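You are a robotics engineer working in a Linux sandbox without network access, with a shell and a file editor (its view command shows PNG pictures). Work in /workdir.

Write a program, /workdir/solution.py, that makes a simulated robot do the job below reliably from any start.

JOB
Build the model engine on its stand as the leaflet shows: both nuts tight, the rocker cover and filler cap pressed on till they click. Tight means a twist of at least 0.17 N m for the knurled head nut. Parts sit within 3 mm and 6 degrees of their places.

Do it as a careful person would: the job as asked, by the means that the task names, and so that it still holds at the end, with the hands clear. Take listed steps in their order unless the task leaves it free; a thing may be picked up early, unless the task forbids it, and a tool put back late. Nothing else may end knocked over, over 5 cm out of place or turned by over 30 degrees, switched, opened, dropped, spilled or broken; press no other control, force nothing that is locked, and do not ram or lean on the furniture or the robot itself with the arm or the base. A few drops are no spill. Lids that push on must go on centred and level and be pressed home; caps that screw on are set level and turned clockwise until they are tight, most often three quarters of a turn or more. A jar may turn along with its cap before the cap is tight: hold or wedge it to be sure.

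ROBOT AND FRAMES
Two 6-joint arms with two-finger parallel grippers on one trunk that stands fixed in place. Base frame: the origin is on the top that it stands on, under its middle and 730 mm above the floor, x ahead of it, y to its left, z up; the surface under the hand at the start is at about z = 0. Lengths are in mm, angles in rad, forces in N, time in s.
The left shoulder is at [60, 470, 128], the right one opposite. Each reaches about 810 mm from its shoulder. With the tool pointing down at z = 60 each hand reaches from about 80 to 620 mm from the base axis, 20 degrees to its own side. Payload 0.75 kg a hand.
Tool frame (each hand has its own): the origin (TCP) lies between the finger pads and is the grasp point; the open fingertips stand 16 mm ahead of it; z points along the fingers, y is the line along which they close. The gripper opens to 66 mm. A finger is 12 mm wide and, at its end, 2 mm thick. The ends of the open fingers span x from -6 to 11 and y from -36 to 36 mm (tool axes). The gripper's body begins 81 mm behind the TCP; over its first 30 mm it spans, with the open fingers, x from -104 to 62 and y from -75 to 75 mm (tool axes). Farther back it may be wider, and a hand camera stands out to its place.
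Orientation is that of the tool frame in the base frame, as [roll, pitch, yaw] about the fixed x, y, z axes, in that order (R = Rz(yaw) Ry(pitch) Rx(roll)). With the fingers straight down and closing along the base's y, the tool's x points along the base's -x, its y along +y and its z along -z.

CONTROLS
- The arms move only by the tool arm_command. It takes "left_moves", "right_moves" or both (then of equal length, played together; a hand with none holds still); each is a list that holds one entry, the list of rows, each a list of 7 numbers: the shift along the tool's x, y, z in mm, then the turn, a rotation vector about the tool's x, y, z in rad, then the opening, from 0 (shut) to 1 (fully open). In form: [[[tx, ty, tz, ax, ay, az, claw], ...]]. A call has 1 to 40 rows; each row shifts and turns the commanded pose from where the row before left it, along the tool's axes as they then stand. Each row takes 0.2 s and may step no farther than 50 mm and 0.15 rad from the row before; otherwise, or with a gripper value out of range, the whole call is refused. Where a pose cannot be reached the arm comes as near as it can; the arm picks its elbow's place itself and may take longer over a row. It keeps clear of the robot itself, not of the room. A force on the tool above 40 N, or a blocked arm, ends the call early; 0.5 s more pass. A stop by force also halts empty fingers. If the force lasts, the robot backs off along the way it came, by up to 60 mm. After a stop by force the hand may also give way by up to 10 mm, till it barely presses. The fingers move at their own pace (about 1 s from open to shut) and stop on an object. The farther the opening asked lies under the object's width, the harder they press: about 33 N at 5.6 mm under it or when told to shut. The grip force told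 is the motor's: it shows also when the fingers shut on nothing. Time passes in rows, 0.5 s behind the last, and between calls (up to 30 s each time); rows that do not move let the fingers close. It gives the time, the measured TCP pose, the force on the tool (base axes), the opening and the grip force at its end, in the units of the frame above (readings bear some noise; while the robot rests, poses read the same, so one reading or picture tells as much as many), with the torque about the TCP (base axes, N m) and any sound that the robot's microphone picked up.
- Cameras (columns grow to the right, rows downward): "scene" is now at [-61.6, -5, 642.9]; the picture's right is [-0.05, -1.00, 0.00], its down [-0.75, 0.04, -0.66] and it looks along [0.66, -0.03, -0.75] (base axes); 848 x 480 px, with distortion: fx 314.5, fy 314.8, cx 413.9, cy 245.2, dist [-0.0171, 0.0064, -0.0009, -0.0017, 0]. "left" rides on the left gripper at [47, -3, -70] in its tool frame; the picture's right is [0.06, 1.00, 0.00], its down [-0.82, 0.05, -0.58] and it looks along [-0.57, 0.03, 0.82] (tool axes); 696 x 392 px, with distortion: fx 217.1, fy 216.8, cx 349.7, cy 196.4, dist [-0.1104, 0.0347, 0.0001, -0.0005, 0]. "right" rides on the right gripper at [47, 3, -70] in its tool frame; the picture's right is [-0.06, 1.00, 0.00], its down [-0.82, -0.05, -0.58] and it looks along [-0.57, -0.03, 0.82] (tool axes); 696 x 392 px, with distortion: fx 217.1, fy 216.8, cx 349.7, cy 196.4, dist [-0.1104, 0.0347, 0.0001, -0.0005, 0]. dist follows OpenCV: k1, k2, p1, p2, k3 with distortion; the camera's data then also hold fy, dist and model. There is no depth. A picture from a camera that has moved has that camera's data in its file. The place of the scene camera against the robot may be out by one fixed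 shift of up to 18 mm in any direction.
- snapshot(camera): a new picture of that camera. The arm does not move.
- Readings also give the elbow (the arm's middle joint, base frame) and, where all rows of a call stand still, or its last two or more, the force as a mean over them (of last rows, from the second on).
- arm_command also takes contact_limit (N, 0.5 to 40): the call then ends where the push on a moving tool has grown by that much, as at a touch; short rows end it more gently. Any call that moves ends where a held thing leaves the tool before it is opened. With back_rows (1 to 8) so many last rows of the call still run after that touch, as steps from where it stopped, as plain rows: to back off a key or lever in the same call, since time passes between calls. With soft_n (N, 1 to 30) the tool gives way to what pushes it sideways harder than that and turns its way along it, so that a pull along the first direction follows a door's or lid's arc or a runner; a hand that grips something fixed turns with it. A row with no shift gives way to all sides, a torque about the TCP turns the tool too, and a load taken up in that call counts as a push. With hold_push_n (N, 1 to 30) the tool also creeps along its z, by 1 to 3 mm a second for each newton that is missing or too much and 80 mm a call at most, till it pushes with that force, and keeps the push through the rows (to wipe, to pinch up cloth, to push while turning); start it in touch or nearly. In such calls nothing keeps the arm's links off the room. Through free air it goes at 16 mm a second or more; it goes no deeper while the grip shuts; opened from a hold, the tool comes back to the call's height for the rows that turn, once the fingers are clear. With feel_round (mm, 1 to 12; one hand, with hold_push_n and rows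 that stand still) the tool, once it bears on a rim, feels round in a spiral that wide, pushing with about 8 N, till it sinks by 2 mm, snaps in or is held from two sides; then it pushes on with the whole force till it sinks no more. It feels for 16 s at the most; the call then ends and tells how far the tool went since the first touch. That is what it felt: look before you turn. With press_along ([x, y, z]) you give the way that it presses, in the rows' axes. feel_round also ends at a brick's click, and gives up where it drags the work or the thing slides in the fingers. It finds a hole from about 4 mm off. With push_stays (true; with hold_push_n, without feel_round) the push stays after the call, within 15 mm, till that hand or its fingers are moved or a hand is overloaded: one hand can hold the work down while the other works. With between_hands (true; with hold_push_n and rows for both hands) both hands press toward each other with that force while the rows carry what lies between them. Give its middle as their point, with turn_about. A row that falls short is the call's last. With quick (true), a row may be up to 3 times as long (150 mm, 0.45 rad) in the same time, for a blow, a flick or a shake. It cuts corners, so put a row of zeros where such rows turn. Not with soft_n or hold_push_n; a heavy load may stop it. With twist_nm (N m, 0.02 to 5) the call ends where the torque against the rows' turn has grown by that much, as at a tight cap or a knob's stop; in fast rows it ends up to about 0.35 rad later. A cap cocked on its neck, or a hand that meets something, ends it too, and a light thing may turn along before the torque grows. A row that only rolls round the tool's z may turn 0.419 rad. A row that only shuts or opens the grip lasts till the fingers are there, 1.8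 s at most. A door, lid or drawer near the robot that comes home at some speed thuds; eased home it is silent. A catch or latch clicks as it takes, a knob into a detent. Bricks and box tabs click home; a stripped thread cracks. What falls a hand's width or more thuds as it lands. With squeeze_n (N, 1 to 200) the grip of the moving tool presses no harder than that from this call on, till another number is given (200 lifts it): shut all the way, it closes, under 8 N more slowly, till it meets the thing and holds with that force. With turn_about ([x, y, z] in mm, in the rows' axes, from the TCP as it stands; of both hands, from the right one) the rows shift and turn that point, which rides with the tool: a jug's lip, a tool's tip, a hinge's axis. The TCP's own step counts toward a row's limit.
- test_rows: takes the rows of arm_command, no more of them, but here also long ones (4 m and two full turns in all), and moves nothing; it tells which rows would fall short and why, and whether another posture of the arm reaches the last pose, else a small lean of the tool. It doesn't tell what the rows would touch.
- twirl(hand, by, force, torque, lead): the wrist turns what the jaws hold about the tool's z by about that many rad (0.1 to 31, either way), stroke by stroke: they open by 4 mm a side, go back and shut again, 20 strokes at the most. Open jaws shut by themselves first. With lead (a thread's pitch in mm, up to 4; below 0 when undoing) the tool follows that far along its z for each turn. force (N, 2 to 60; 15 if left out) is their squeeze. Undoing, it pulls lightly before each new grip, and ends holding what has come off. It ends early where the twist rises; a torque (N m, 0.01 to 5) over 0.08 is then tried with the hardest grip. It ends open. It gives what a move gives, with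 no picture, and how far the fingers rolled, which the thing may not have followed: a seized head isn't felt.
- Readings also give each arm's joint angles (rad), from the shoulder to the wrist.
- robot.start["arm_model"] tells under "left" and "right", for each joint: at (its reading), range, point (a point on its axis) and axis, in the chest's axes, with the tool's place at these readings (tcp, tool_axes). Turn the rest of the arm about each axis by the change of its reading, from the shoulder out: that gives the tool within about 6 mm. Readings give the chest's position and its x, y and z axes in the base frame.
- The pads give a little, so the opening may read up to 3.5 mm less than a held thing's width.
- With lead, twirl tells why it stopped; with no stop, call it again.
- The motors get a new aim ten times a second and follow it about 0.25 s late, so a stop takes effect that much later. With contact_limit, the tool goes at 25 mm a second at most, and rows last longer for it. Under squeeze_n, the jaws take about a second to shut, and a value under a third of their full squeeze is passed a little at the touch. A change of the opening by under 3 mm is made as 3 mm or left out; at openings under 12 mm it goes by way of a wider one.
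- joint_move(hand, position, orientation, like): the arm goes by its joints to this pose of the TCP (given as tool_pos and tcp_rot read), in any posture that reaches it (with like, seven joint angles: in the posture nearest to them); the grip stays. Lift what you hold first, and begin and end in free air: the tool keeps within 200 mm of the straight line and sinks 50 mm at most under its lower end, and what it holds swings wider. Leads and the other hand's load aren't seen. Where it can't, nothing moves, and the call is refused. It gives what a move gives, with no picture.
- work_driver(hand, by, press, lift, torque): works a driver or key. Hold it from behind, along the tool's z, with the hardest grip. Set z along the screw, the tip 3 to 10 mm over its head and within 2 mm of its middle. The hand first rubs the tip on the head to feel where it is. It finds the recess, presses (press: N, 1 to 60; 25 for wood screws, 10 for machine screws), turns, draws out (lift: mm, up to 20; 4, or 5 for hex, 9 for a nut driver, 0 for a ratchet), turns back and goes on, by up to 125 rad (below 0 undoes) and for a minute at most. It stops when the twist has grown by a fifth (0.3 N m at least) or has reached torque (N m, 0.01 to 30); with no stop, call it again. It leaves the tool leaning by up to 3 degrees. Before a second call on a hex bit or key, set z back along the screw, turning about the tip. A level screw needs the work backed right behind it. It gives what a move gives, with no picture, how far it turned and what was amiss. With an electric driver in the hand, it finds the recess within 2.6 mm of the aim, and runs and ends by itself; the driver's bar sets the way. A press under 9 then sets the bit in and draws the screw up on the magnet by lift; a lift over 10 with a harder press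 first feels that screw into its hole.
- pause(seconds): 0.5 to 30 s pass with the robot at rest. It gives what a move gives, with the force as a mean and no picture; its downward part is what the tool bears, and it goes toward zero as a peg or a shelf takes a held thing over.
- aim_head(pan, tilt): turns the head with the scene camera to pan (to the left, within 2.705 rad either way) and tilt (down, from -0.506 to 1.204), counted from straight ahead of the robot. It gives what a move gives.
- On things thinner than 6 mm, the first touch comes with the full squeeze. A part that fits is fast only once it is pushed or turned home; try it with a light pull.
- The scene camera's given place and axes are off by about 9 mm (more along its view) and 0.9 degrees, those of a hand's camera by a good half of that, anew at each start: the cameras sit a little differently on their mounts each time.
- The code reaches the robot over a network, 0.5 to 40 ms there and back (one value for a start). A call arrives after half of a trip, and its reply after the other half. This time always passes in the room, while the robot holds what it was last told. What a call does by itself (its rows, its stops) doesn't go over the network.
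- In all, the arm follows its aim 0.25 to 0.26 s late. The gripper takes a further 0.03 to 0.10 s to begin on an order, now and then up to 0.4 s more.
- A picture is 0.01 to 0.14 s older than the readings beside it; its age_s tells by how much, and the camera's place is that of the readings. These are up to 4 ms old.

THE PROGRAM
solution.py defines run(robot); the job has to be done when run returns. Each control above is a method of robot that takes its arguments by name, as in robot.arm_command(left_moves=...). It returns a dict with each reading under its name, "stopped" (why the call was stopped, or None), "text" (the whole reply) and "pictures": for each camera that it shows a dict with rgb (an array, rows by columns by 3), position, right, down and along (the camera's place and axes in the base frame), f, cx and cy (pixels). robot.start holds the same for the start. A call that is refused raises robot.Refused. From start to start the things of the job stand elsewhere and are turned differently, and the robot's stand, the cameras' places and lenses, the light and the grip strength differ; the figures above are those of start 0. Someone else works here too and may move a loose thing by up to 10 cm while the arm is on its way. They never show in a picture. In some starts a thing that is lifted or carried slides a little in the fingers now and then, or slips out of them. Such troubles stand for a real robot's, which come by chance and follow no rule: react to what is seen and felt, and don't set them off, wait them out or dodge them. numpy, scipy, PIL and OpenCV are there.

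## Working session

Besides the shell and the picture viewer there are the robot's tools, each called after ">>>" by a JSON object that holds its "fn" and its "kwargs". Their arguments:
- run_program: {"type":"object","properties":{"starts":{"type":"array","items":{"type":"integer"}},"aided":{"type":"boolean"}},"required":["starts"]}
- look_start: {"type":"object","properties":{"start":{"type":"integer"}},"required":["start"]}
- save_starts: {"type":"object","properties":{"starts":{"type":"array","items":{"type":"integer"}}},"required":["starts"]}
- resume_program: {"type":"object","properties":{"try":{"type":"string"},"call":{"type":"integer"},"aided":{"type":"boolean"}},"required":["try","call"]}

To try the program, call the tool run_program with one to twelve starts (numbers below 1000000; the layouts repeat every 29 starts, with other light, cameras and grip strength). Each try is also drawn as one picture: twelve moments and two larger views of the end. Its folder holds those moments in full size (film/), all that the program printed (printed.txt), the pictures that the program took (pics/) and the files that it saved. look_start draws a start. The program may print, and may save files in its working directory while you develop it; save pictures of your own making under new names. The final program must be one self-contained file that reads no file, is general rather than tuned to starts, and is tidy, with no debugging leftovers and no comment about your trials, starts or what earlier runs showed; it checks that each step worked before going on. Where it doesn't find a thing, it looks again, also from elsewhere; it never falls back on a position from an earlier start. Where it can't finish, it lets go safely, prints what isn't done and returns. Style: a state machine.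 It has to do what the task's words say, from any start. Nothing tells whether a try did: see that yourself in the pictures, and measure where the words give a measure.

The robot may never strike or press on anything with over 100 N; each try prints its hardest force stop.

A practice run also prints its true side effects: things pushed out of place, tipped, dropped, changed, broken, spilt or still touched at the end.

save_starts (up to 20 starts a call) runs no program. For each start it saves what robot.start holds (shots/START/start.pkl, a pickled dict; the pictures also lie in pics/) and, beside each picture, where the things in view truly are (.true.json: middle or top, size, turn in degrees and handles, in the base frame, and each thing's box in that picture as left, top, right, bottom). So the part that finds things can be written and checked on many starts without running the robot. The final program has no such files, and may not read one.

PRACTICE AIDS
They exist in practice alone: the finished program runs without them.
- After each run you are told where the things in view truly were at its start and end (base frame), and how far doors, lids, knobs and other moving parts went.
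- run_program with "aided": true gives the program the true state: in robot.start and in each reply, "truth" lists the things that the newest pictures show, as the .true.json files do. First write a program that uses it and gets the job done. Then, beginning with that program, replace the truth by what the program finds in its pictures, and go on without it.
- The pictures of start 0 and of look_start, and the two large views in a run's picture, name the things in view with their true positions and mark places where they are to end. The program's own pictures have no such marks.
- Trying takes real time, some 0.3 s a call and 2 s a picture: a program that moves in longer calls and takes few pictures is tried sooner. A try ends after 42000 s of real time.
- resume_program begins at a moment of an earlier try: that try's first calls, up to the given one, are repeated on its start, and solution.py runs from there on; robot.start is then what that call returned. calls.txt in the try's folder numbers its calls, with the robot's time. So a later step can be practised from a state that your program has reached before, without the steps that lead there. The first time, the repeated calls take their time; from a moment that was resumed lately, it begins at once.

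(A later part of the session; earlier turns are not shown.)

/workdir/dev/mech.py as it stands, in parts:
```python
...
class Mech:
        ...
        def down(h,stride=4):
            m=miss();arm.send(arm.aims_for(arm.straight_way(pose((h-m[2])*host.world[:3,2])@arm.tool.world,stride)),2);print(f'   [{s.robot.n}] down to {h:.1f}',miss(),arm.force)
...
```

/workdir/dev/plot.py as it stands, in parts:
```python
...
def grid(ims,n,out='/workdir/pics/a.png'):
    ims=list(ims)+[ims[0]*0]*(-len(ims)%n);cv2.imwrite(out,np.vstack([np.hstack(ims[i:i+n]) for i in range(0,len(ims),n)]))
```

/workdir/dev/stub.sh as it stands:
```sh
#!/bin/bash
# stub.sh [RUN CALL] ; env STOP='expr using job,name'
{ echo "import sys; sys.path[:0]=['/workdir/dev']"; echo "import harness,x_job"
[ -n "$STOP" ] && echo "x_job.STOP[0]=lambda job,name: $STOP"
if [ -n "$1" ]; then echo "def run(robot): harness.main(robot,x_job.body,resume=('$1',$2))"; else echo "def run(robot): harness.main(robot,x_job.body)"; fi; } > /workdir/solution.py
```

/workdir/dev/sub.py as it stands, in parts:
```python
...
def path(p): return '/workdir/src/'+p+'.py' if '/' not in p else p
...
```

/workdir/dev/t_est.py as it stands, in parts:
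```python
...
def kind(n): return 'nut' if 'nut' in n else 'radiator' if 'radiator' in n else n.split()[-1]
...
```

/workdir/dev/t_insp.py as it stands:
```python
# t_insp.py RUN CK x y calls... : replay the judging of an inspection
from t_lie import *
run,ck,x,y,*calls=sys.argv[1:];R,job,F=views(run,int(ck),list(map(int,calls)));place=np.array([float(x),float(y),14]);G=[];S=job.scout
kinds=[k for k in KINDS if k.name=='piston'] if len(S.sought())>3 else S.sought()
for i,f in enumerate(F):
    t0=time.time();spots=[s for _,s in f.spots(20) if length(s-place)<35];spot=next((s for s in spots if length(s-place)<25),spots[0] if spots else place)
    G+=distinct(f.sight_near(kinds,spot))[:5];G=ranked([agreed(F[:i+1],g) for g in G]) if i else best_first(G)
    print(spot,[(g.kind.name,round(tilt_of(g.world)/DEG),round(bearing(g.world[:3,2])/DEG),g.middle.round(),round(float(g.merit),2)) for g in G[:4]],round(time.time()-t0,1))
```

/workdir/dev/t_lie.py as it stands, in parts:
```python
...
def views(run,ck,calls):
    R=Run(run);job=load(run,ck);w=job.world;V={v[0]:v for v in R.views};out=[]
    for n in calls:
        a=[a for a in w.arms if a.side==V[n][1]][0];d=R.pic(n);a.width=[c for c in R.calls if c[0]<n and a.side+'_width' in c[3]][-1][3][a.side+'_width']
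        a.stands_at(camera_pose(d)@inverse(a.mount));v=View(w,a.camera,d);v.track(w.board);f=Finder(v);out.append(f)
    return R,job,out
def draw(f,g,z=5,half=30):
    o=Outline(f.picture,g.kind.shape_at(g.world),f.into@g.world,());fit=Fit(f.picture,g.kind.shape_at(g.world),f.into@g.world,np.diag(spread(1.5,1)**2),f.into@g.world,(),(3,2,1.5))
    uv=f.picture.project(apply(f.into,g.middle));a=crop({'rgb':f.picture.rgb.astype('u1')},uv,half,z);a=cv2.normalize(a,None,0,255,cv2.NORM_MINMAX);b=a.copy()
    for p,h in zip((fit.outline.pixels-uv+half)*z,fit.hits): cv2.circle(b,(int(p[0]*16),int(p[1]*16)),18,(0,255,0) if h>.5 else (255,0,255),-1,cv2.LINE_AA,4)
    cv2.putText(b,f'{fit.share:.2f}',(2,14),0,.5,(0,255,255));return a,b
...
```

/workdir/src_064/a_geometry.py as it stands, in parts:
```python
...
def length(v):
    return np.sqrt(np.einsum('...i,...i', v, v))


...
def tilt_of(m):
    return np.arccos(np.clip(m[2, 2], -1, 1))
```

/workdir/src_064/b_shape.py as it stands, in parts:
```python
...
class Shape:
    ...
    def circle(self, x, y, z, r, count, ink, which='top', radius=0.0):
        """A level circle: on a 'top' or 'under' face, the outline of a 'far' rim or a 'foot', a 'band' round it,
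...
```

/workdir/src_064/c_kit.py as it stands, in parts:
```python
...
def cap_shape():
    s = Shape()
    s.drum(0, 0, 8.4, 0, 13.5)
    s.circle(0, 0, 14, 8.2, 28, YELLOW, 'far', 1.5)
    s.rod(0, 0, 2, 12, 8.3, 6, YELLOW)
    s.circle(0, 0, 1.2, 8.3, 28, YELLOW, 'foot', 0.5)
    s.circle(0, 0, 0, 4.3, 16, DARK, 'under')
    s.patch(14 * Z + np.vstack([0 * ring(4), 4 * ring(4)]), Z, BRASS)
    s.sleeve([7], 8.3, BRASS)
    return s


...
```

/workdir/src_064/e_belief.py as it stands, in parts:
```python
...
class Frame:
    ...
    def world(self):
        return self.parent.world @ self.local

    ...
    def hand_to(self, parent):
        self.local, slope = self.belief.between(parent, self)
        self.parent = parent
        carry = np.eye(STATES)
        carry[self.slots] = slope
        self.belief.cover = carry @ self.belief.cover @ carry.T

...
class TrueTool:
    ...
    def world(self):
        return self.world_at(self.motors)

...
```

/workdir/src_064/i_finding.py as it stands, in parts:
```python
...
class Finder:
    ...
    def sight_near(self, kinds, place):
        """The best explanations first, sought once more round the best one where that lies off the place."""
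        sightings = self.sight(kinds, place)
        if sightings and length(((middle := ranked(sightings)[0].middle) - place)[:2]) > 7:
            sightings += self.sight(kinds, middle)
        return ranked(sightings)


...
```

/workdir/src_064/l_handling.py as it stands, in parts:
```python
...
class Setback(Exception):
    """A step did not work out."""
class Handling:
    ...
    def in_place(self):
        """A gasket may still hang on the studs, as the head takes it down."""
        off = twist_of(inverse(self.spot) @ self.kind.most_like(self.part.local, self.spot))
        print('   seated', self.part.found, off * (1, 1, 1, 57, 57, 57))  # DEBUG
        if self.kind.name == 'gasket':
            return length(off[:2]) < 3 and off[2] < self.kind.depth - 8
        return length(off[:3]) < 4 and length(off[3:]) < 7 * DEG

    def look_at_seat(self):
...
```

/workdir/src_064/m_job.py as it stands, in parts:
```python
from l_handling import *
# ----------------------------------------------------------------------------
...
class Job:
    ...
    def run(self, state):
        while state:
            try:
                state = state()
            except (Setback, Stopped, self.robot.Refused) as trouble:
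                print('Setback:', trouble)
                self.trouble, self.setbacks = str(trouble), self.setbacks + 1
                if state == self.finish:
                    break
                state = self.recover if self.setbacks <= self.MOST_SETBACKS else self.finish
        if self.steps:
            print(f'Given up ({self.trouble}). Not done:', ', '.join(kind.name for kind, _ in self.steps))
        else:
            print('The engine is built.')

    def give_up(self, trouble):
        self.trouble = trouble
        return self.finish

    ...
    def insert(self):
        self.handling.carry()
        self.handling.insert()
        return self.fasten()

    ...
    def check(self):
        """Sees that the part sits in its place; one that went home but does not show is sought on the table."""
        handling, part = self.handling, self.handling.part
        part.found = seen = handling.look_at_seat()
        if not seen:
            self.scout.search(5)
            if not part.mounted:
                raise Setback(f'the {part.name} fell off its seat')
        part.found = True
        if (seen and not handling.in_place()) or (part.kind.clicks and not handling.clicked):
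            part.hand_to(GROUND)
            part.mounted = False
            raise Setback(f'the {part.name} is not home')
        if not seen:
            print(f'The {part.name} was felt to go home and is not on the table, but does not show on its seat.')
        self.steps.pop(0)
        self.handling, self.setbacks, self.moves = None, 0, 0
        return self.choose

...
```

```bash
cd /workdir && cat dev/slides.py dev/drops.sh; for f in runs/0[2-6]*/log.txt; do awk -v f=$f '/^== /{s=$0} /held thing left/ && /arm_command/{print f, $1, substr(s,1,75)}' $f; done | grep -v "^runs/056" | cut -c1-150; grep -l "left the tool" runs/05[45]*/printed.txt
```

```text
import sys;sys.path[:0]=['/workdir/dev','/workdir/src']
import pickle,glob,re,numpy as np
from m_job import *
np.set_printoptions(suppress=True,precision=1,linewidth=200)
K={k.name:k for k in KINDS}
class Fake: start=pickle.load(open('/workdir/shots/5000/start.pkl','rb'))
World.check_mount=lambda *a:0;w=World(Fake());A={a.side:a for a in w.arms}
for d in sorted(sum((glob.glob(f'runs/{p}_*') for p in sys.argv[1:]),[])):
    try: calls,views=pickle.load(open(d+'/rec.pkl','rb'))
    except Exception as e: continue
    C={c[0]:c for c in calls};V={v[0]:v for v in views};out=[];carries=0
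    name=None;free=False;last=None
    for l in open(d+'/log.txt'):
        if m:=re.match(r'   move (.*) (left|right) cost',l): name,cam=m[1],m[2];free,last=name in K,None;carries+=1
        elif l.startswith(('      sink','Setback')): free=False
        elif free and 'left the tool' in l: out.append(f"DROP {name} {l.split()[0]}")
        elif free and (m:=re.match(r'  \[(\d+)\] look [lr]',l)) and int(m[1]) in V:
            for nm,px,hits,share,sur,rel,good in V[int(m[1])][2][:1]:
                wd=next(C[k][3][cam+'_width'] for k in range(int(m[1]),0,-1) if k in C and cam+'_width' in C[k][3])
                if nm==name and share>.35 and abs(wd-K[name].width)<4.5:
                    T=A[cam].mount@rel;p=apply(T,K[name].pinch*Z)
                    if last is not None and (length(p-last[0])>2 or length(rotvec(T[:3,:3]@last[1].T))>5*DEG): out.append(f"{name[-7:]} {m[1]} {p-last[0]} r{rotvec(T[:3,:3]@last[1].T)[1]/DEG:.0f}")
                    last=p,T[:3,:3]
    F=max(c[3].get(s+'_finger_force',0) for c in calls for s in('left','right'))
    print(d[5:],f'n{carries} F{F:.0f}',' | '.join(out))
#!/bin/bash
for d in /workdir/runs/$1*; do echo -n "$(basename $d)"; grep -E "^(DROP|LIES|SKIP|Traceback|.*Error)|crash|^Setback" $d/log.txt | grep -v "test drop" | sed 's/  */ /g; s/\[ /[/g; s/\.\([] ]\)/\1/g; s/ at \[.*//; s/^LIES [a-z ]*\(found\|missing\)/\1/; s/^SKIP.*/SKIP/; s/^Setback: \(.\{0,34\}\).*/!\1/; s/\[[-0-9]*, [-0-9]*, \([-0-9]*\)\] rel/z\1/g' | tr '\n' ' ' | sed 's/DROP/\n/g'; echo; done
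runs/020_start23/log.txt [578] == [549] t=823 real=1189 INSERT gasket me [299.  -11.9 158.3] z157.5 y-161.
runs/020_start26/log.txt [494] == [486] t=716 real=1415 SCREW nut me [357.1   7.9 129.9] z122.9 y-14.9 T0.
runs/020_start26/log.txt [513] == [507] t=742 real=1612 SCREW nut me [355.6   9.5 129.4] z122.4 y-14.1 T0.
runs/020_start26/log.txt [526] == [515] t=753 real=1676 TIGHTEN nut me [356.7  11.4 129.4] z122.4 y-14.1 T
runs/021_start26/log.txt [576] == [570] t=808 real=768 SCREW nut me [356.3   8.2 127.7] z120.7 y-14.5 T0.7
runs/023_start26/log.txt [604] == [594] t=939 real=2799 SCREW nut me [ 359.6 -103.2  125.7] z118.7 y-14.0 
runs/030_start113/log.txt [131] == [120] t=194 real=203 PICK radiator me [ 460.  -251.6   18.3] z4.8 y-90.2
runs/033_start112/log.txt [361] == [318] t=347 real=755 INSERT gasket me [381.6 185.2  53.8] z53.1 y89.1 T0
runs/033_start113/log.txt [40] == [30] t=60 real=67 PICK block me [458.1  99.3  29.9] z8.9 y86.7 T0.1 | tr
runs/033_start113/log.txt [654] == [286] t=308 real=607 INSERT gasket me [386.9 168.1  54.3] z53.5 y90.1 T0
runs/036_start127/log.txt [556] == [555] t=549 real=939 INSERT gasket me [395.  162.5  54.2] z53.5 y89.1 T0
runs/040_start119/log.txt [416] == [405] t=530 real=966 PICK gasket me [384.3 157.6  19.2] z18.5 y89.9 T0.0
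runs/040_start140/log.txt [878] == [872] t=1074 real=3075 SCREW nut me [250.   12.7 125.5] z118.5 y39.3 T0.
runs/041_start127/log.txt [157] == [146] t=216 real=362 PICK block me [479.6 162.2  30.5] z9.5 y89.5 T0.1 |
runs/041_start127/log.txt [728] == [722] t=797 real=2341 SCREW nut me [355.  -21.  125.6] z118.6 y-8.5 T0.4
runs/041_start127/log.txt [990] == [989] t=1145 real=3347 INSERT air cleaner me [ 291.1 -398.5   53.9] z44.
runs/041_start143/log.txt [761] == [760] t=1056 real=1913 INSERT head me [ 447.9 -255.3   56.4] z43.0 y-90.
runs/041_start149/log.txt [107] == [104] t=154 real=227 INSERT oil filter me [201.6 269.1  61.8] z44.8 y1.7
runs/041_start149/log.txt [225] == [224] t=240 real=426 INSERT piston me [201.8 -85.6  57.1] z45.1 y-1.7 T1
runs/042_start152/log.txt [790] == [772] t=926 real=1274 PICK gasket me [345.9 170.2  18.8] z18.0 y137.3 T0
runs/042_start165/log.txt [1069] == [972] t=1135 real=1541 INSERT gasket me [395.5 170.1  55.5] z54.8 y89.0 
runs/046_start206/log.txt [10] 
runs/047_start206/log.txt [17] 
runs/048_start206/log.txt [74] 
runs/050_start231/log.txt [931] == [930] t=974 real=2279 INSERT gasket me [377.3 158.9  53.7] z53.0 y91.4 T
runs/050_start263/log.txt [864] == [855] t=791 real=2478 SCREW nut me [135.6 -86.8 120.1] z113.1 y59.4 T2.1
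runs/051_start301/log.txt [749] == [743] t=797 real=2316 SCREW nut me [352.6 -22.4 125.6] z118.6 y111.3 T0.
runs/051_start318/log.txt [437] == [426] t=506 real=1100 PICK head me [ 460.6 -255.8   22.5] z9.0 y-88.2 T0
runs/051_start318/log.txt [457] == [456] t=544 real=1172 INSERT head me [ 460.7 -257.2   56.8] z43.3 y-88.3
runs/051_start318/log.txt [482] == [476] t=566 real=1211 INSERT head me [ 437.  -200.3   56.9] z43.4 y-58.2
runs/053_start323/log.txt [495] == [487] t=646 real=1119 PICK gasket me [409.8 131.2  19. ] z18.2 y106.0 T0
runs/053_start323/log.txt [508] == [500] t=663 real=1167 PICK gasket me [410.4 131.   19.5] z18.7 y106.0 T0
runs/053_start330/log.txt [543] == [532] t=592 real=1200 PICK gasket me [413.3  63.9  18.7] z17.9 y109.7 T0
runs/053_start330/log.txt [595] == [563] t=628 real=1271 INSERT gasket me [424.2  68.7  46.1] z45.4 y109.7 
runs/057_start128/log.txt [103] == [93] t=140 real=160 PICK block me [478.4 169.5  30.3] z9.3 y90.5 T0.2 | 
runs/057_start128/log.txt [175] == [173] t=234 real=317 INSERT gasket me [394.6 170.4  54.6] z53.9 y90.5 T0
runs/057_start318/log.txt [200] == [189] t=262 real=438 PICK head me [ 460.1 -256.7   22.5] z9.0 y-88.3 T0.
runs/058_start437/log.txt [1031] == [1020] t=904 real=1933 PICK nut me [428.1 -52.7  19.3] z12.3 y-75.2 T0.4
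runs/058_start438/log.txt [646] == [637] t=853 real=1956 SCREW nut me [287.  -29.7 125.8] z118.8 y64.7 T0.1
runs/058_start446/log.txt [787] == [778] t=813 real=1848 SCREW nut me [346.  -23.6 124.3] z117.3 y115.9 T0.
runs/064_start452/log.txt [139] == [135] t=159 real=188 INSERT oil filter me [243.8  68.5  59.3] z42.3 y-0.
runs/064_start458/log.txt [622] == [616] t=768 real=1463 SCREW nut me [237.9 -39.7 128.1] z121.1 y137.5 T0.
runs/064_start459/log.txt [782] == [776] t=1024 real=2238 SCREW nut me [248.  11. 125.] z118.0 y42.8 T0.0 |
runs/064_start459/log.txt [858] == [857] t=1114 real=2435 SET_DOWN filler cap me [ 405.2 -436.7   46.5] z40
runs/054_start417/printed.txt
runs/054_start420/printed.txt
runs/055_start434/printed.txt
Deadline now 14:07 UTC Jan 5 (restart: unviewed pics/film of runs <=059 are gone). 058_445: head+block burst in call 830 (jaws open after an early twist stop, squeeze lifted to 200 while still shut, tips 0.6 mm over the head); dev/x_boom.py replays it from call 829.
445 cause shown (061-063): fingertip touched the head and caught as the jaws opened; opening in 3 mm steps is harmless, squeeze limit does not help.
064: stepwise opening, clear_of_head check, deep head grasp, gasket tips on board (src_064)
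```

```bash
cd /workdir && cat dev/sub.py dev/t_plan.py | head -80; cat > /tmp/cap.py <<'E'
import sys;sys.path[:0]=['/workdir/dev','/workdir/src']
from t_lie import *
run='064_start459';R,job,F=views(run,863,[867,869,871]);k=[k for k in KINDS if 'cap' in k.name][0];place=np.array([422,-323,14.])
I=[]
for f in F:
    G=f.sight_near([k],place)
    up=[g for g in G if tilt_of(g.world)<.1][0];dn=[g for g in G if tilt_of(g.world)>3][0]
    print([(round(tilt_of(g.world)/DEG),round(float(g.merit),2),round(float(g.span))) for g in (up,dn)])
    I.append(draw(f,up,6,25)+draw(f,dn,6,25)[1:])
grid([x for i in I for x in i],3)
E
python3 /tmp/cap.py
```

```text
import re
def path(p): return '/workdir/src/'+p+'.py' if '/' not in p else p
def sub(p,a,b,n=1):
    p=path(p);s=open(p).read();assert a in s,(p,a);open(p,'w').write(s.replace(a,b) if n==0 else s.replace(a,b,n))
def redef(p,name,new,nth=0):
    """replace a def/class (by name) with new text ('' deletes)"""
    p=path(p);L=open(p).read().split('\n');i=[i for i,l in enumerate(L) if re.match(rf'\s*(def|class) {name}\b',l)][nth];ind=len(L[i])-len(L[i].lstrip());j=i+1
    while j<len(L) and (not L[j].strip() or len(L[j])-len(L[j].lstrip())>ind): j+=1
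    if new:
        while not L[j-1].strip(): j-=1
    L[i:j]=new.strip('\n').split('\n') if new else [];open(p,'w').write('\n'.join(L).rstrip('\n')+'\n')
from col import *
from m_job import *
import json
def may_go(s,T):
    W=apply(T,hand_points(66))-s.linkage.shoulder*Y;W[:,1]=abs(W[:,1])
    return min(length(np.maximum(W-(114,40,43),0)).min()-59.6,np.hypot(np.maximum(length(W[:,:2]-(38,0))-52,0),np.maximum(W[:,2]-128,0)).min()-12)>4
Arm.may_go=may_go
def load(run,n):
    import x_job
    job,name=pickle.load(open(f'/workdir/runs/{run}/ck/{n}.pkl','rb'));x_job.relink(job);return job
def true_world(s):
    st=pickle.load(open(f'shots/{s}/start.pkl','rb'));T={}
    class F: start=st
    for c in('scene','left','right'):
        try: T.update({(t['name'],tuple(t['centre'])):t for t in json.load(open(f'shots/{s}/pics/000_{c}.true.json'))['things']})
        except FileNotFoundError: pass
    w=World(F)
    for a in w.arms: a.stands_at(PARKED[a.side])
    g=tpose([t for t in T.values() if tname(t['name'])=='gasket'][0]);w.board.local=pose(g[:3,3]*(1,1,0),g[:3,:3])@spin(90*DEG)@pose((-30,-212,0));w.leaflet.put(w.board,pose((178,0,0)),spread(1,1))
    for t in T.values():
        k=tname(t['name'])
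        if not k: continue
        p=next(p for p in [w.stand]+w.parts if p.name==k and not p.found);P=tpose(t)
        if t['tilt']>(.5 if k=='stand' else 3):
            out,_=w.edge_near(np.array(t['centre']));A=rot(t['tilt']*DEG*cross(Z,out))@rot(t['yaw']*DEG*Z);P=pose(t['centre'],A)@pose(-p.kind.height/2*Z)
        p.put(GROUND,P,spread(1,1));p.found=True
    return w
if __name__=='__main__':
  for r in sys.argv[1:]:
    w=true_world(r);o=[]
    for i in range(4):
        t0=time.time();m=StandPlanner(w).next_move(.8+.1*sum("stand" in x for x in o))
        if not m.arm: break
        o.append(f'MOVE {m.part.name} {time.time()-t0:.0f}s {m.arm.side} {m.cost:.1f} {(m.goal-m.start)[:2,3]} {twist_of(inverse(m.start)@m.goal)[5]/DEG:.0f}');m.part.local=m.goal
    for k in KINDS:
        for seat in k.seats:
            ps=sorted([p for p in w.parts if p.kind is k and p.found and not p.mounted],key=lambda part: (round(tilt_of(part.world)), part.middle[0]))
            p=(ps or [p for p in w.parts if p.kind is k and not p.mounted])[0];S=w.named(k.host).world@pose(seat);d=[]
            for i in range(4*bool(ps)):
                T0=tilt_of(p.world)/DEG;m=Planner(w,p,S).next_move()
                if not m.arm: d.append('NO');break
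                if not m.mounts or m.cost>2.9 or i: d.append(f'T{T0:.0f}'*int(T0>3)+f'{m.arm.side[0]}{m.cost:.1f}/'+','.join(str(round(180-tilt_of(e@m.grasp.tool)/DEG)) for e in (m.start,m.goal)[m.mounts:]))
                if m.mounts: break
                p.local=m.goal if tilt_of(m.goal)>.7 else pose((*m.goal[:2,3],9))@spin(bearing(m.goal[:3,0]))
            if d: o.append(k.name[-5:]+':'+'>'.join(d))
            p.put(w.named(k.host),pose(seat),spread(1,1));p.mounted=p.found=True
            if k.name=='piston':
                a,ax,tip=piston_push(w,S@pose(25*Z))
                if not a or ax[2,2]>-.99: o.append('push'+('12' if a else 'NO'))
    print(r,*o,flush=True)
[(0, 0.74, 77), (180, 0.71, 102)]
[(0, 0.76, 99), (180, 0.69, 124)]
[(0, 0.73, 94), (180, 0.7, 127)]
```

View /workdir/pics/a.png

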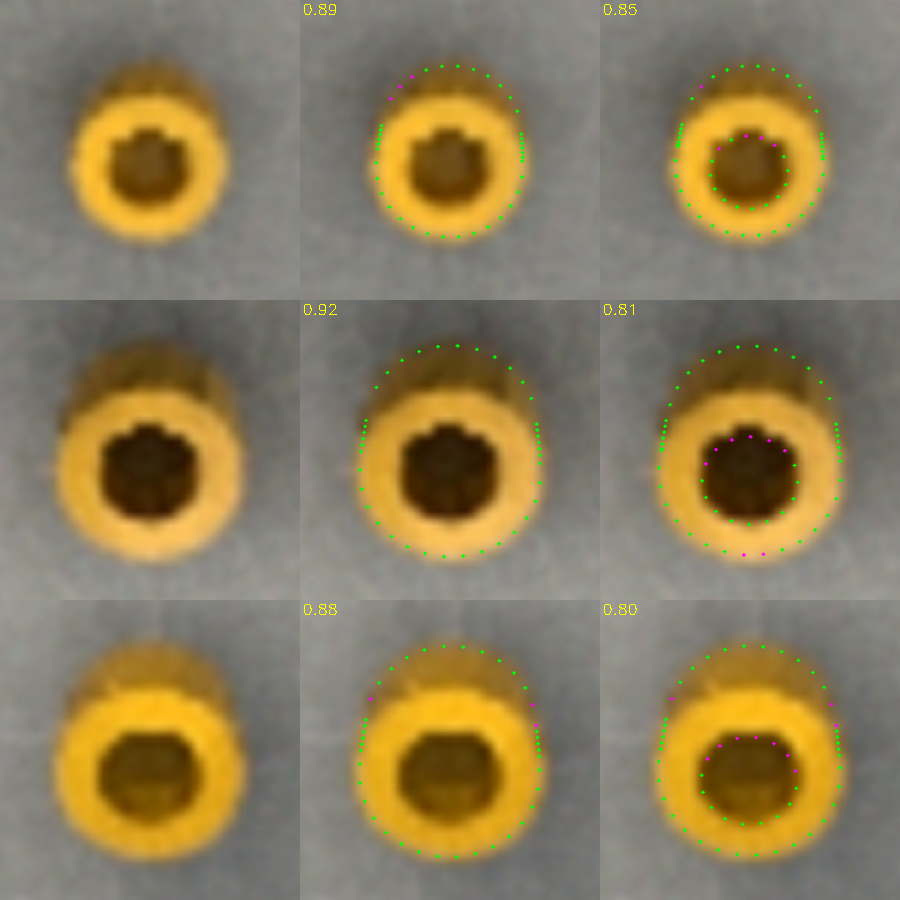

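```bash
cd /workdir && cat > /tmp/e.py <<'E'
import sys;sys.path.insert(0,'/workdir/dev');from sub import *
sub('c_kit',"s.circle(0, 0, 0, 4.3, 16, DARK, 'under')","s.circle(0, 0, 1.1, 4.55, 24, DARK, 'under')")
sub('l_handling','''        """A gasket may still hang on the studs, as the head takes it down."""''','''        """A gasket may still hang on the studs, as the head takes it down; a nut on its thread can only be too high."""''')
sub('l_handling','''        return length(off[:3]) < 4 and length(off[3:]) < 7 * DEG
''','''        if self.kind.name == 'nut':
            return off[2] < 4
        return length(off[:3]) < 4 and length(off[3:]) < 7 * DEG
''')
sub('m_job','''            part.hand_to(GROUND)
            part.mounted = False
            raise Setback(f'the {part.name} is not home')''','''            if part.name != 'nut':
                part.hand_to(GROUND)
                part.mounted = False
            raise Setback(f'the {part.name} is not home')''')
sub('m_job','''                state = self.recover if self.setbacks <= self.MOST_SETBACKS else self.finish
''','''                state = self.recover if self.setbacks <= self.MOST_SETBACKS else self.finish
            if state and any('crash' in arm.heard for arm in self.world.arms):
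                state = self.give_up('something was heard to break')
''')
E
python3 /tmp/e.py; python3 /tmp/cap.py; cd dev; python3 t_insp.py 064_start459 863 418.5 -320 867 869 871 2>&1 | tail -4; cd ..; python3 - <<'E'
import glob
for f in glob.glob('/workdir/src/*.py'):
    for i,l in enumerate(open(f)):
        if len(l.rstrip('\n'))>120 and 'DEBUG' not in l: print(f,i+1,len(l))
E
```

```text
[(0, 0.7, 77), (180, 0.76, 114)]
[(0, 0.71, 99), (180, 0.76, 142)]
[(0, 0.67, 94), (180, 0.78, 150)]
[ 424.5 -322.1   13.9] [('filler cap', 180, 0, array([ 422., -323.,   16.]), 0.78), ('filler cap', 0, 0, array([ 422., -323.,   16.]), 0.69), ('filler cap', 90, -178, array([ 422., -323.,   17.]), 0.37)] 0.1
[ 420.5 -322.1   13.9] [('filler cap', 180, 0, array([ 422., -322.,   16.]), 0.78), ('filler cap', 180, 0, array([ 422., -322.,   16.]), 0.77), ('filler cap', 0, 0, array([ 422., -322.,   16.]), 0.68), ('filler cap', 0, 0, array([ 422., -322.,   16.]), 0.68)] 0.2
[ 422.6 -326.1   13.9] [('filler cap', 180, 0, array([ 422., -324.,   16.]), 0.78), ('filler cap', 180, 0, array([ 422., -324.,   16.]), 0.77), ('filler cap', 180, 0, array([ 422., -324.,   16.]), 0.77), ('filler cap', 0, 0, array([ 422., -323.,   16.]), 0.7)] 0.3
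```

```bash
cd /workdir && grep -E "ADOPT.*T1[5-8][0-9]" runs/*/log.txt | cut -c1-200; cat dev/x_drop.py
```

```text
runs/027_start31/log.txt:  ADOPT nut 0.61 True me [ 393.8 -455.     7.1] z14.1 y179.7 T180.0 | true [396.0, -458.0, 7.0] [0.0, 14.0] y-106.0 T180
runs/032_start112/log.txt:  ADOPT filler cap 0.71 True me [ 250.7 -275.    15.6] z22.6 y-179.9 T180.0 | true [250.0, -276.0, 16.0] [9.0, 23.0] y177.0 T180
runs/034_start118/log.txt:  ADOPT nut 0.65 True me [ 394.2 -455.2    7.1] z14.1 y-179.9 T180.0 | true [396.0, -458.0, 7.0] [0.0, 14.0] y-106.0 T180
runs/035_start147/log.txt:  ADOPT nut 0.63 True me [ 394.  -455.3    7.1] z14.1 y-179.9 T180.0 | true [396.0, -458.0, 7.0] [0.0, 14.0] y-106.0 T180
runs/037_start122/log.txt:  ADOPT piston 0.50 True me [355.7 281.3  20.5] z32.5 y178.8 T180.0 | true [355.0, 280.0, 21.0] [9.0, 33.0] y-180.0 T180
runs/037_start122/log.txt:  ADOPT piston 0.50 True me [355.7 281.4  20.5] z32.5 y-179.7 T180.0 | true [355.0, 280.0, 21.0] [9.0, 33.0] y-180.0 T180
runs/037_start122/log.txt:  ADOPT piston 0.45 True me [355.7 281.1  20.6] z32.6 y-179.9 T180.0 | true [355.0, 280.0, 21.0] [9.0, 33.0] y-180.0 T180
runs/037_start122/log.txt:  ADOPT piston 0.47 True me [356.4 281.3  20.6] z32.6 y180.0 T180.0 | true [355.0, 280.0, 21.0] [9.0, 33.0] y-180.0 T180
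runs/037_start122/log.txt:  ADOPT piston 0.49 True me [356.  281.4  20.6] z32.6 y179.8 T180.0 | true [355.0, 280.0, 21.0] [9.0, 33.0] y-180.0 T180
runs/037_start122/log.txt:  ADOPT piston 0.48 True me [355.8 281.3  20.6] z32.6 y179.8 T180.0 | true [355.0, 280.0, 21.0] [9.0, 33.0] y-180.0 T180
runs/037_start122/log.txt:  ADOPT piston 0.56 True me [356.  282.3  20.5] z32.5 y-178.6 T180.0 | true [355.0, 280.0, 21.0] [9.0, 33.0] y-180.0 T180
runs/037_start122/log.txt:  ADOPT piston 0.47 True me [356.3 281.8  20.6] z32.6 y-180.0 T180.0 | true [355.0, 280.0, 21.0] [9.0, 33.0] y-180.0 T180
runs/037_start122/log.txt:  ADOPT piston 0.43 True me [356.3 281.2  20.7] z32.7 y180.0 T180.0 | true [355.0, 280.0, 21.0] [9.0, 33.0] y-180.0 T180
runs/042_start148/log.txt:  ADOPT gasket 0.84 True me [348.2  74.6  18.7] z18.0 y81.5 T0.0 | true [344.0, 75.0, 23.0] [18.0, 28.0] y80.0 T176
runs/042_start148/log.txt:  ADOPT piston 0.38 True me [ 268.  -172.7   20.6] z32.6 y-180.0 T180.0 | true [268.0, -171.0, 21.0] [9.0, 33.0] y9.0 T180
runs/042_start148/log.txt:  ADOPT gasket 0.87 True me [374.3  49.3  18.6] z17.9 y167.6 T0.1 | true [380.0, 52.0, 10.0] [9.0, 11.0] y168.0 T180
runs/042_start152/log.txt:  ADOPT rocker cover 0.73 True me [ 364.1 -135.7   17.5] z9.0 y143.3 T0.0 | true [357.0, -135.0, 21.0] [9.0, 33.0] y143.0 T180
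runs/042_start158/log.txt:  ADOPT nut 0.67 True me [ 333.5 -163.2   16. ] z23.0 y-179.9 T180.0 | true [332.0, -163.0, 16.0] [9.0, 23.0] y-109.0 T180
runs/042_start160/log.txt:  ADOPT gasket 0.38 False me [439.7  56.7  18.8] z18.0 y96.8 T0.0 | true [437.0, 56.0, 19.0] [9.0, 28.0] y-83.0 T161
runs/042_start160/log.txt:  ADOPT gasket 0.47 False me [438.3  57.1  18.8] z18.0 y95.9 T0.0 | true [437.0, 56.0, 19.0] [9.0, 28.0] y-83.0 T161
runs/042_start160/log.txt:  ADOPT gasket 0.40 True me [439.4  56.7  18.7] z18.0 y96.4 T0.0 | true [437.0, 56.0, 19.0] [9.0, 28.0] y-83.0 T161
runs/042_start160/log.txt:  ADOPT rocker cover 0.80 True me [ 286.5 -193.7   17.5] z9.0 y74.9 T0.0 | true [282.0, -191.0, 21.0] [3.0, 40.0] y75.0 T153
runs/042_start167/log.txt:  ADOPT nut 0.64 True me [ 314.5 -157.    16. ] z23.0 y-179.9 T180.0 | true [322.0, -154.0, 16.0] [9.0, 23.0] y-165.0 T180
runs/042_start167/log.txt:  ADOPT air cleaner 0.51 True me [ 503.5 -103.7   14. ] z23.0 y-168.1 T178.2 | true [506.0, -92.0, 18.0] [9.0, 27.0] y-3.0 T180
runs/042_start170/log.txt:  ADOPT gasket 0.56 True me [429.5  91.7  18.8] z18.0 y89.6 T0.0 | true [434.0, 89.0, 18.0] [9.0, 27.0] y89.0 T162
runs/050_start263/log.txt:  ADOPT nut 0.60 True me [ 393.2 -455.3    7.1] z14.1 y179.9 T180.0 | true [396.0, -458.0, 7.0] [0.0, 14.0] y-106.0 T180
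runs/051_start321/log.txt:  ADOPT nut 0.61 True me [ 394.1 -454.9    7.1] z14.1 y180.0 T180.0 | true [396.0, -458.0, 7.0] [0.0, 14.0] y-106.0 T180
runs/051_start350/log.txt:  ADOPT nut 0.67 True me [ 393.5 -455.8    7. ] z14.0 y-179.8 T180.0 | true [396.0, -458.0, 7.0] [0.0, 14.0] y-106.0 T180
runs/053_start315/log.txt:  ADOPT gasket 0.70 True me [257.6 -48.1  18.8] z18.0 y100.1 T0.1 | true [257.0, -48.0, 24.0] [9.0, 39.0] y-84.0 T167
runs/053_start315/log.txt:  ADOPT gasket 0.73 True me [257.4 -48.1  18.8] z18.0 y99.8 T0.1 | true [257.0, -48.0, 24.0] [9.0, 39.0] y-84.0 T167
runs/053_start315/log.txt:  ADOPT gasket 0.69 True me [257.4 -48.   18.8] z18.0 y100.5 T0.1 | true [257.0, -48.0, 24.0] [9.0, 39.0] y-84.0 T167
runs/058_start437/log.txt:  ADOPT nut 0.61 True me [ 393.9 -455.9    7. ] z14.0 y180.0 T180.0 | true [396.0, -458.0, 7.0] [0.0, 14.0] y-106.0 T180
runs/064_start459/log.txt:  ADOPT filler cap 0.74 True me [ 421.8 -323.3   16. ] z9.0 y0.1 T0.0 | true [423.0, -323.0, 16.0] [9.0, 23.0] y143.0 T180
from x_job import *
import x_job
DONE=set();WHAT=['gasket']
_carry=Handling.carry
def carry(h):
    if h.kind.name in WHAT and h.kind.name not in DONE:
        DONE.add(h.kind.name);arm=h.arm;w=h.world
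        rng=np.random.default_rng(int(os.getcwd().split('start')[-1])+len(DONE));u=rng.uniform(0.2,1.35)
        pts=np.vstack([hand_points(round(arm.width)),apply(h.part.local,h.kind.shape.filling(10))])
        way=air_way(arm,Relief(w,h.part),h.over_seat(h.kind.depth+30),pts)
        if u<1: rows=arm.rows_to(arm.aims_for(way[:int(len(way)*u)+1]))
        else:
            arm.follow(way,1);rows=arm.rows_to(arm.aims_for(arm.straight_way(lifted(arm,pose(rng.uniform(-55,55)*h.seat[:3,1])@h.over_seat(h.kind.depth+22)),25)))
        arm.opening=h.kind.width+8;rows[-1][6]=arm.claw;arm.play(rows+[[0.]*6+[arm.claw]]);arm.jaws(0);w.view(None);print('DROPPED',round(u,2),truth(h.part));raise Stopped('injected drop')
    return _carry(h)
Handling.carry=carry
```

```bash
cd /workdir
rm -rf src_065; cp -r src src_065; STOP="job.setbacks>=4" dev/stub.sh; cat solution.py; cat dev/brief.sh; python3 -c "import sys;sys.path[:0]=['src'];import m_job"
```

```text
import sys; sys.path[:0]=['/workdir/dev']
import harness,x_job
x_job.STOP[0]=lambda job,name: job.setbacks>=4
def run(robot): harness.main(robot,x_job.body)
#!/bin/bash
# brief.sh RUN : one line per part
python3 - "$1" <<'P'
import sys,re
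L=open(f'/workdir/runs/{sys.argv[1]}/log.txt').read().split('\n');out=[];cur='';ns=0
def flush():
    global cur
    if cur: out.append(cur)
    cur=''
for l in L:
    l=re.sub(r' +',' ',l).replace('[ ','[')
    m=re.match(r'== \[(\d+)\] t=(\d+) real=\d+ (\w+) ?(.*?)( me .*)?$',l)
    if m:
        n,t,s,k=m.group(1,2,3,4)
        if s=='PICK': flush();cur=f'[{n}] {k.strip()[-7:]}'
        elif s in('SEARCH','RECOVER','DRAG','SET_DOWN','FINISH','REVIEW'): cur+=f' {s}[{n},t{t}]'
        elif s=='SCREW': cur+='.'
        continue
    if l.startswith(' move'): m=re.search(r'(left|right) cost (\S+) mounts (\w+) lean (\[.*?\])',l);cur+=f' {m[1][0]}{m[2]} {m[4].replace(" ","")} '
    elif l.startswith(' align'): cur+='a'
    elif l.startswith(' thread'): cur+=' t'+'/'.join(l.split()[1:3])
    elif l.startswith(' rim'): cur+=' RIM'+l.split()[1]+' '
    elif l.startswith(' end'): cur+=l.replace(' 0. ]',']').replace(' -0. ]',']')
    elif l.startswith(' share'): cur+=' |'+l[7:]
    elif l.startswith(' seated'):
        v=[abs(float(x)) for x in l[l.index('[')+1:-1].split()]
        if max(v)>1.5 and not cur.endswith(l[l.index('['):]): cur+=l[l.index('['):]
    elif 'nut miss' in l: cur+=','
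    elif l.startswith(' tighten'): cur+=' T'+''.join(l.split()[-4:])
    elif l.startswith(' inspect'): cur+='i'
    elif l.startswith(' ADOPT'): cur+='+'
    elif l.startswith('Setback'): cur+=' !!'+l[9:70]
    elif 'heard' in l: cur+=' '+re.search(r"'heard': '(.*?)'",l)[1].upper()
    elif 'stopped in' in l: cur+=' STOP'+l.split()[0]+l.split(':')[1][:22]
    elif l.startswith(('END','Traceback','Given','STOPPED','The eng')) or 'Error' in l: flush();out.append(l)
flush();print('\n'.join(out))
P
```

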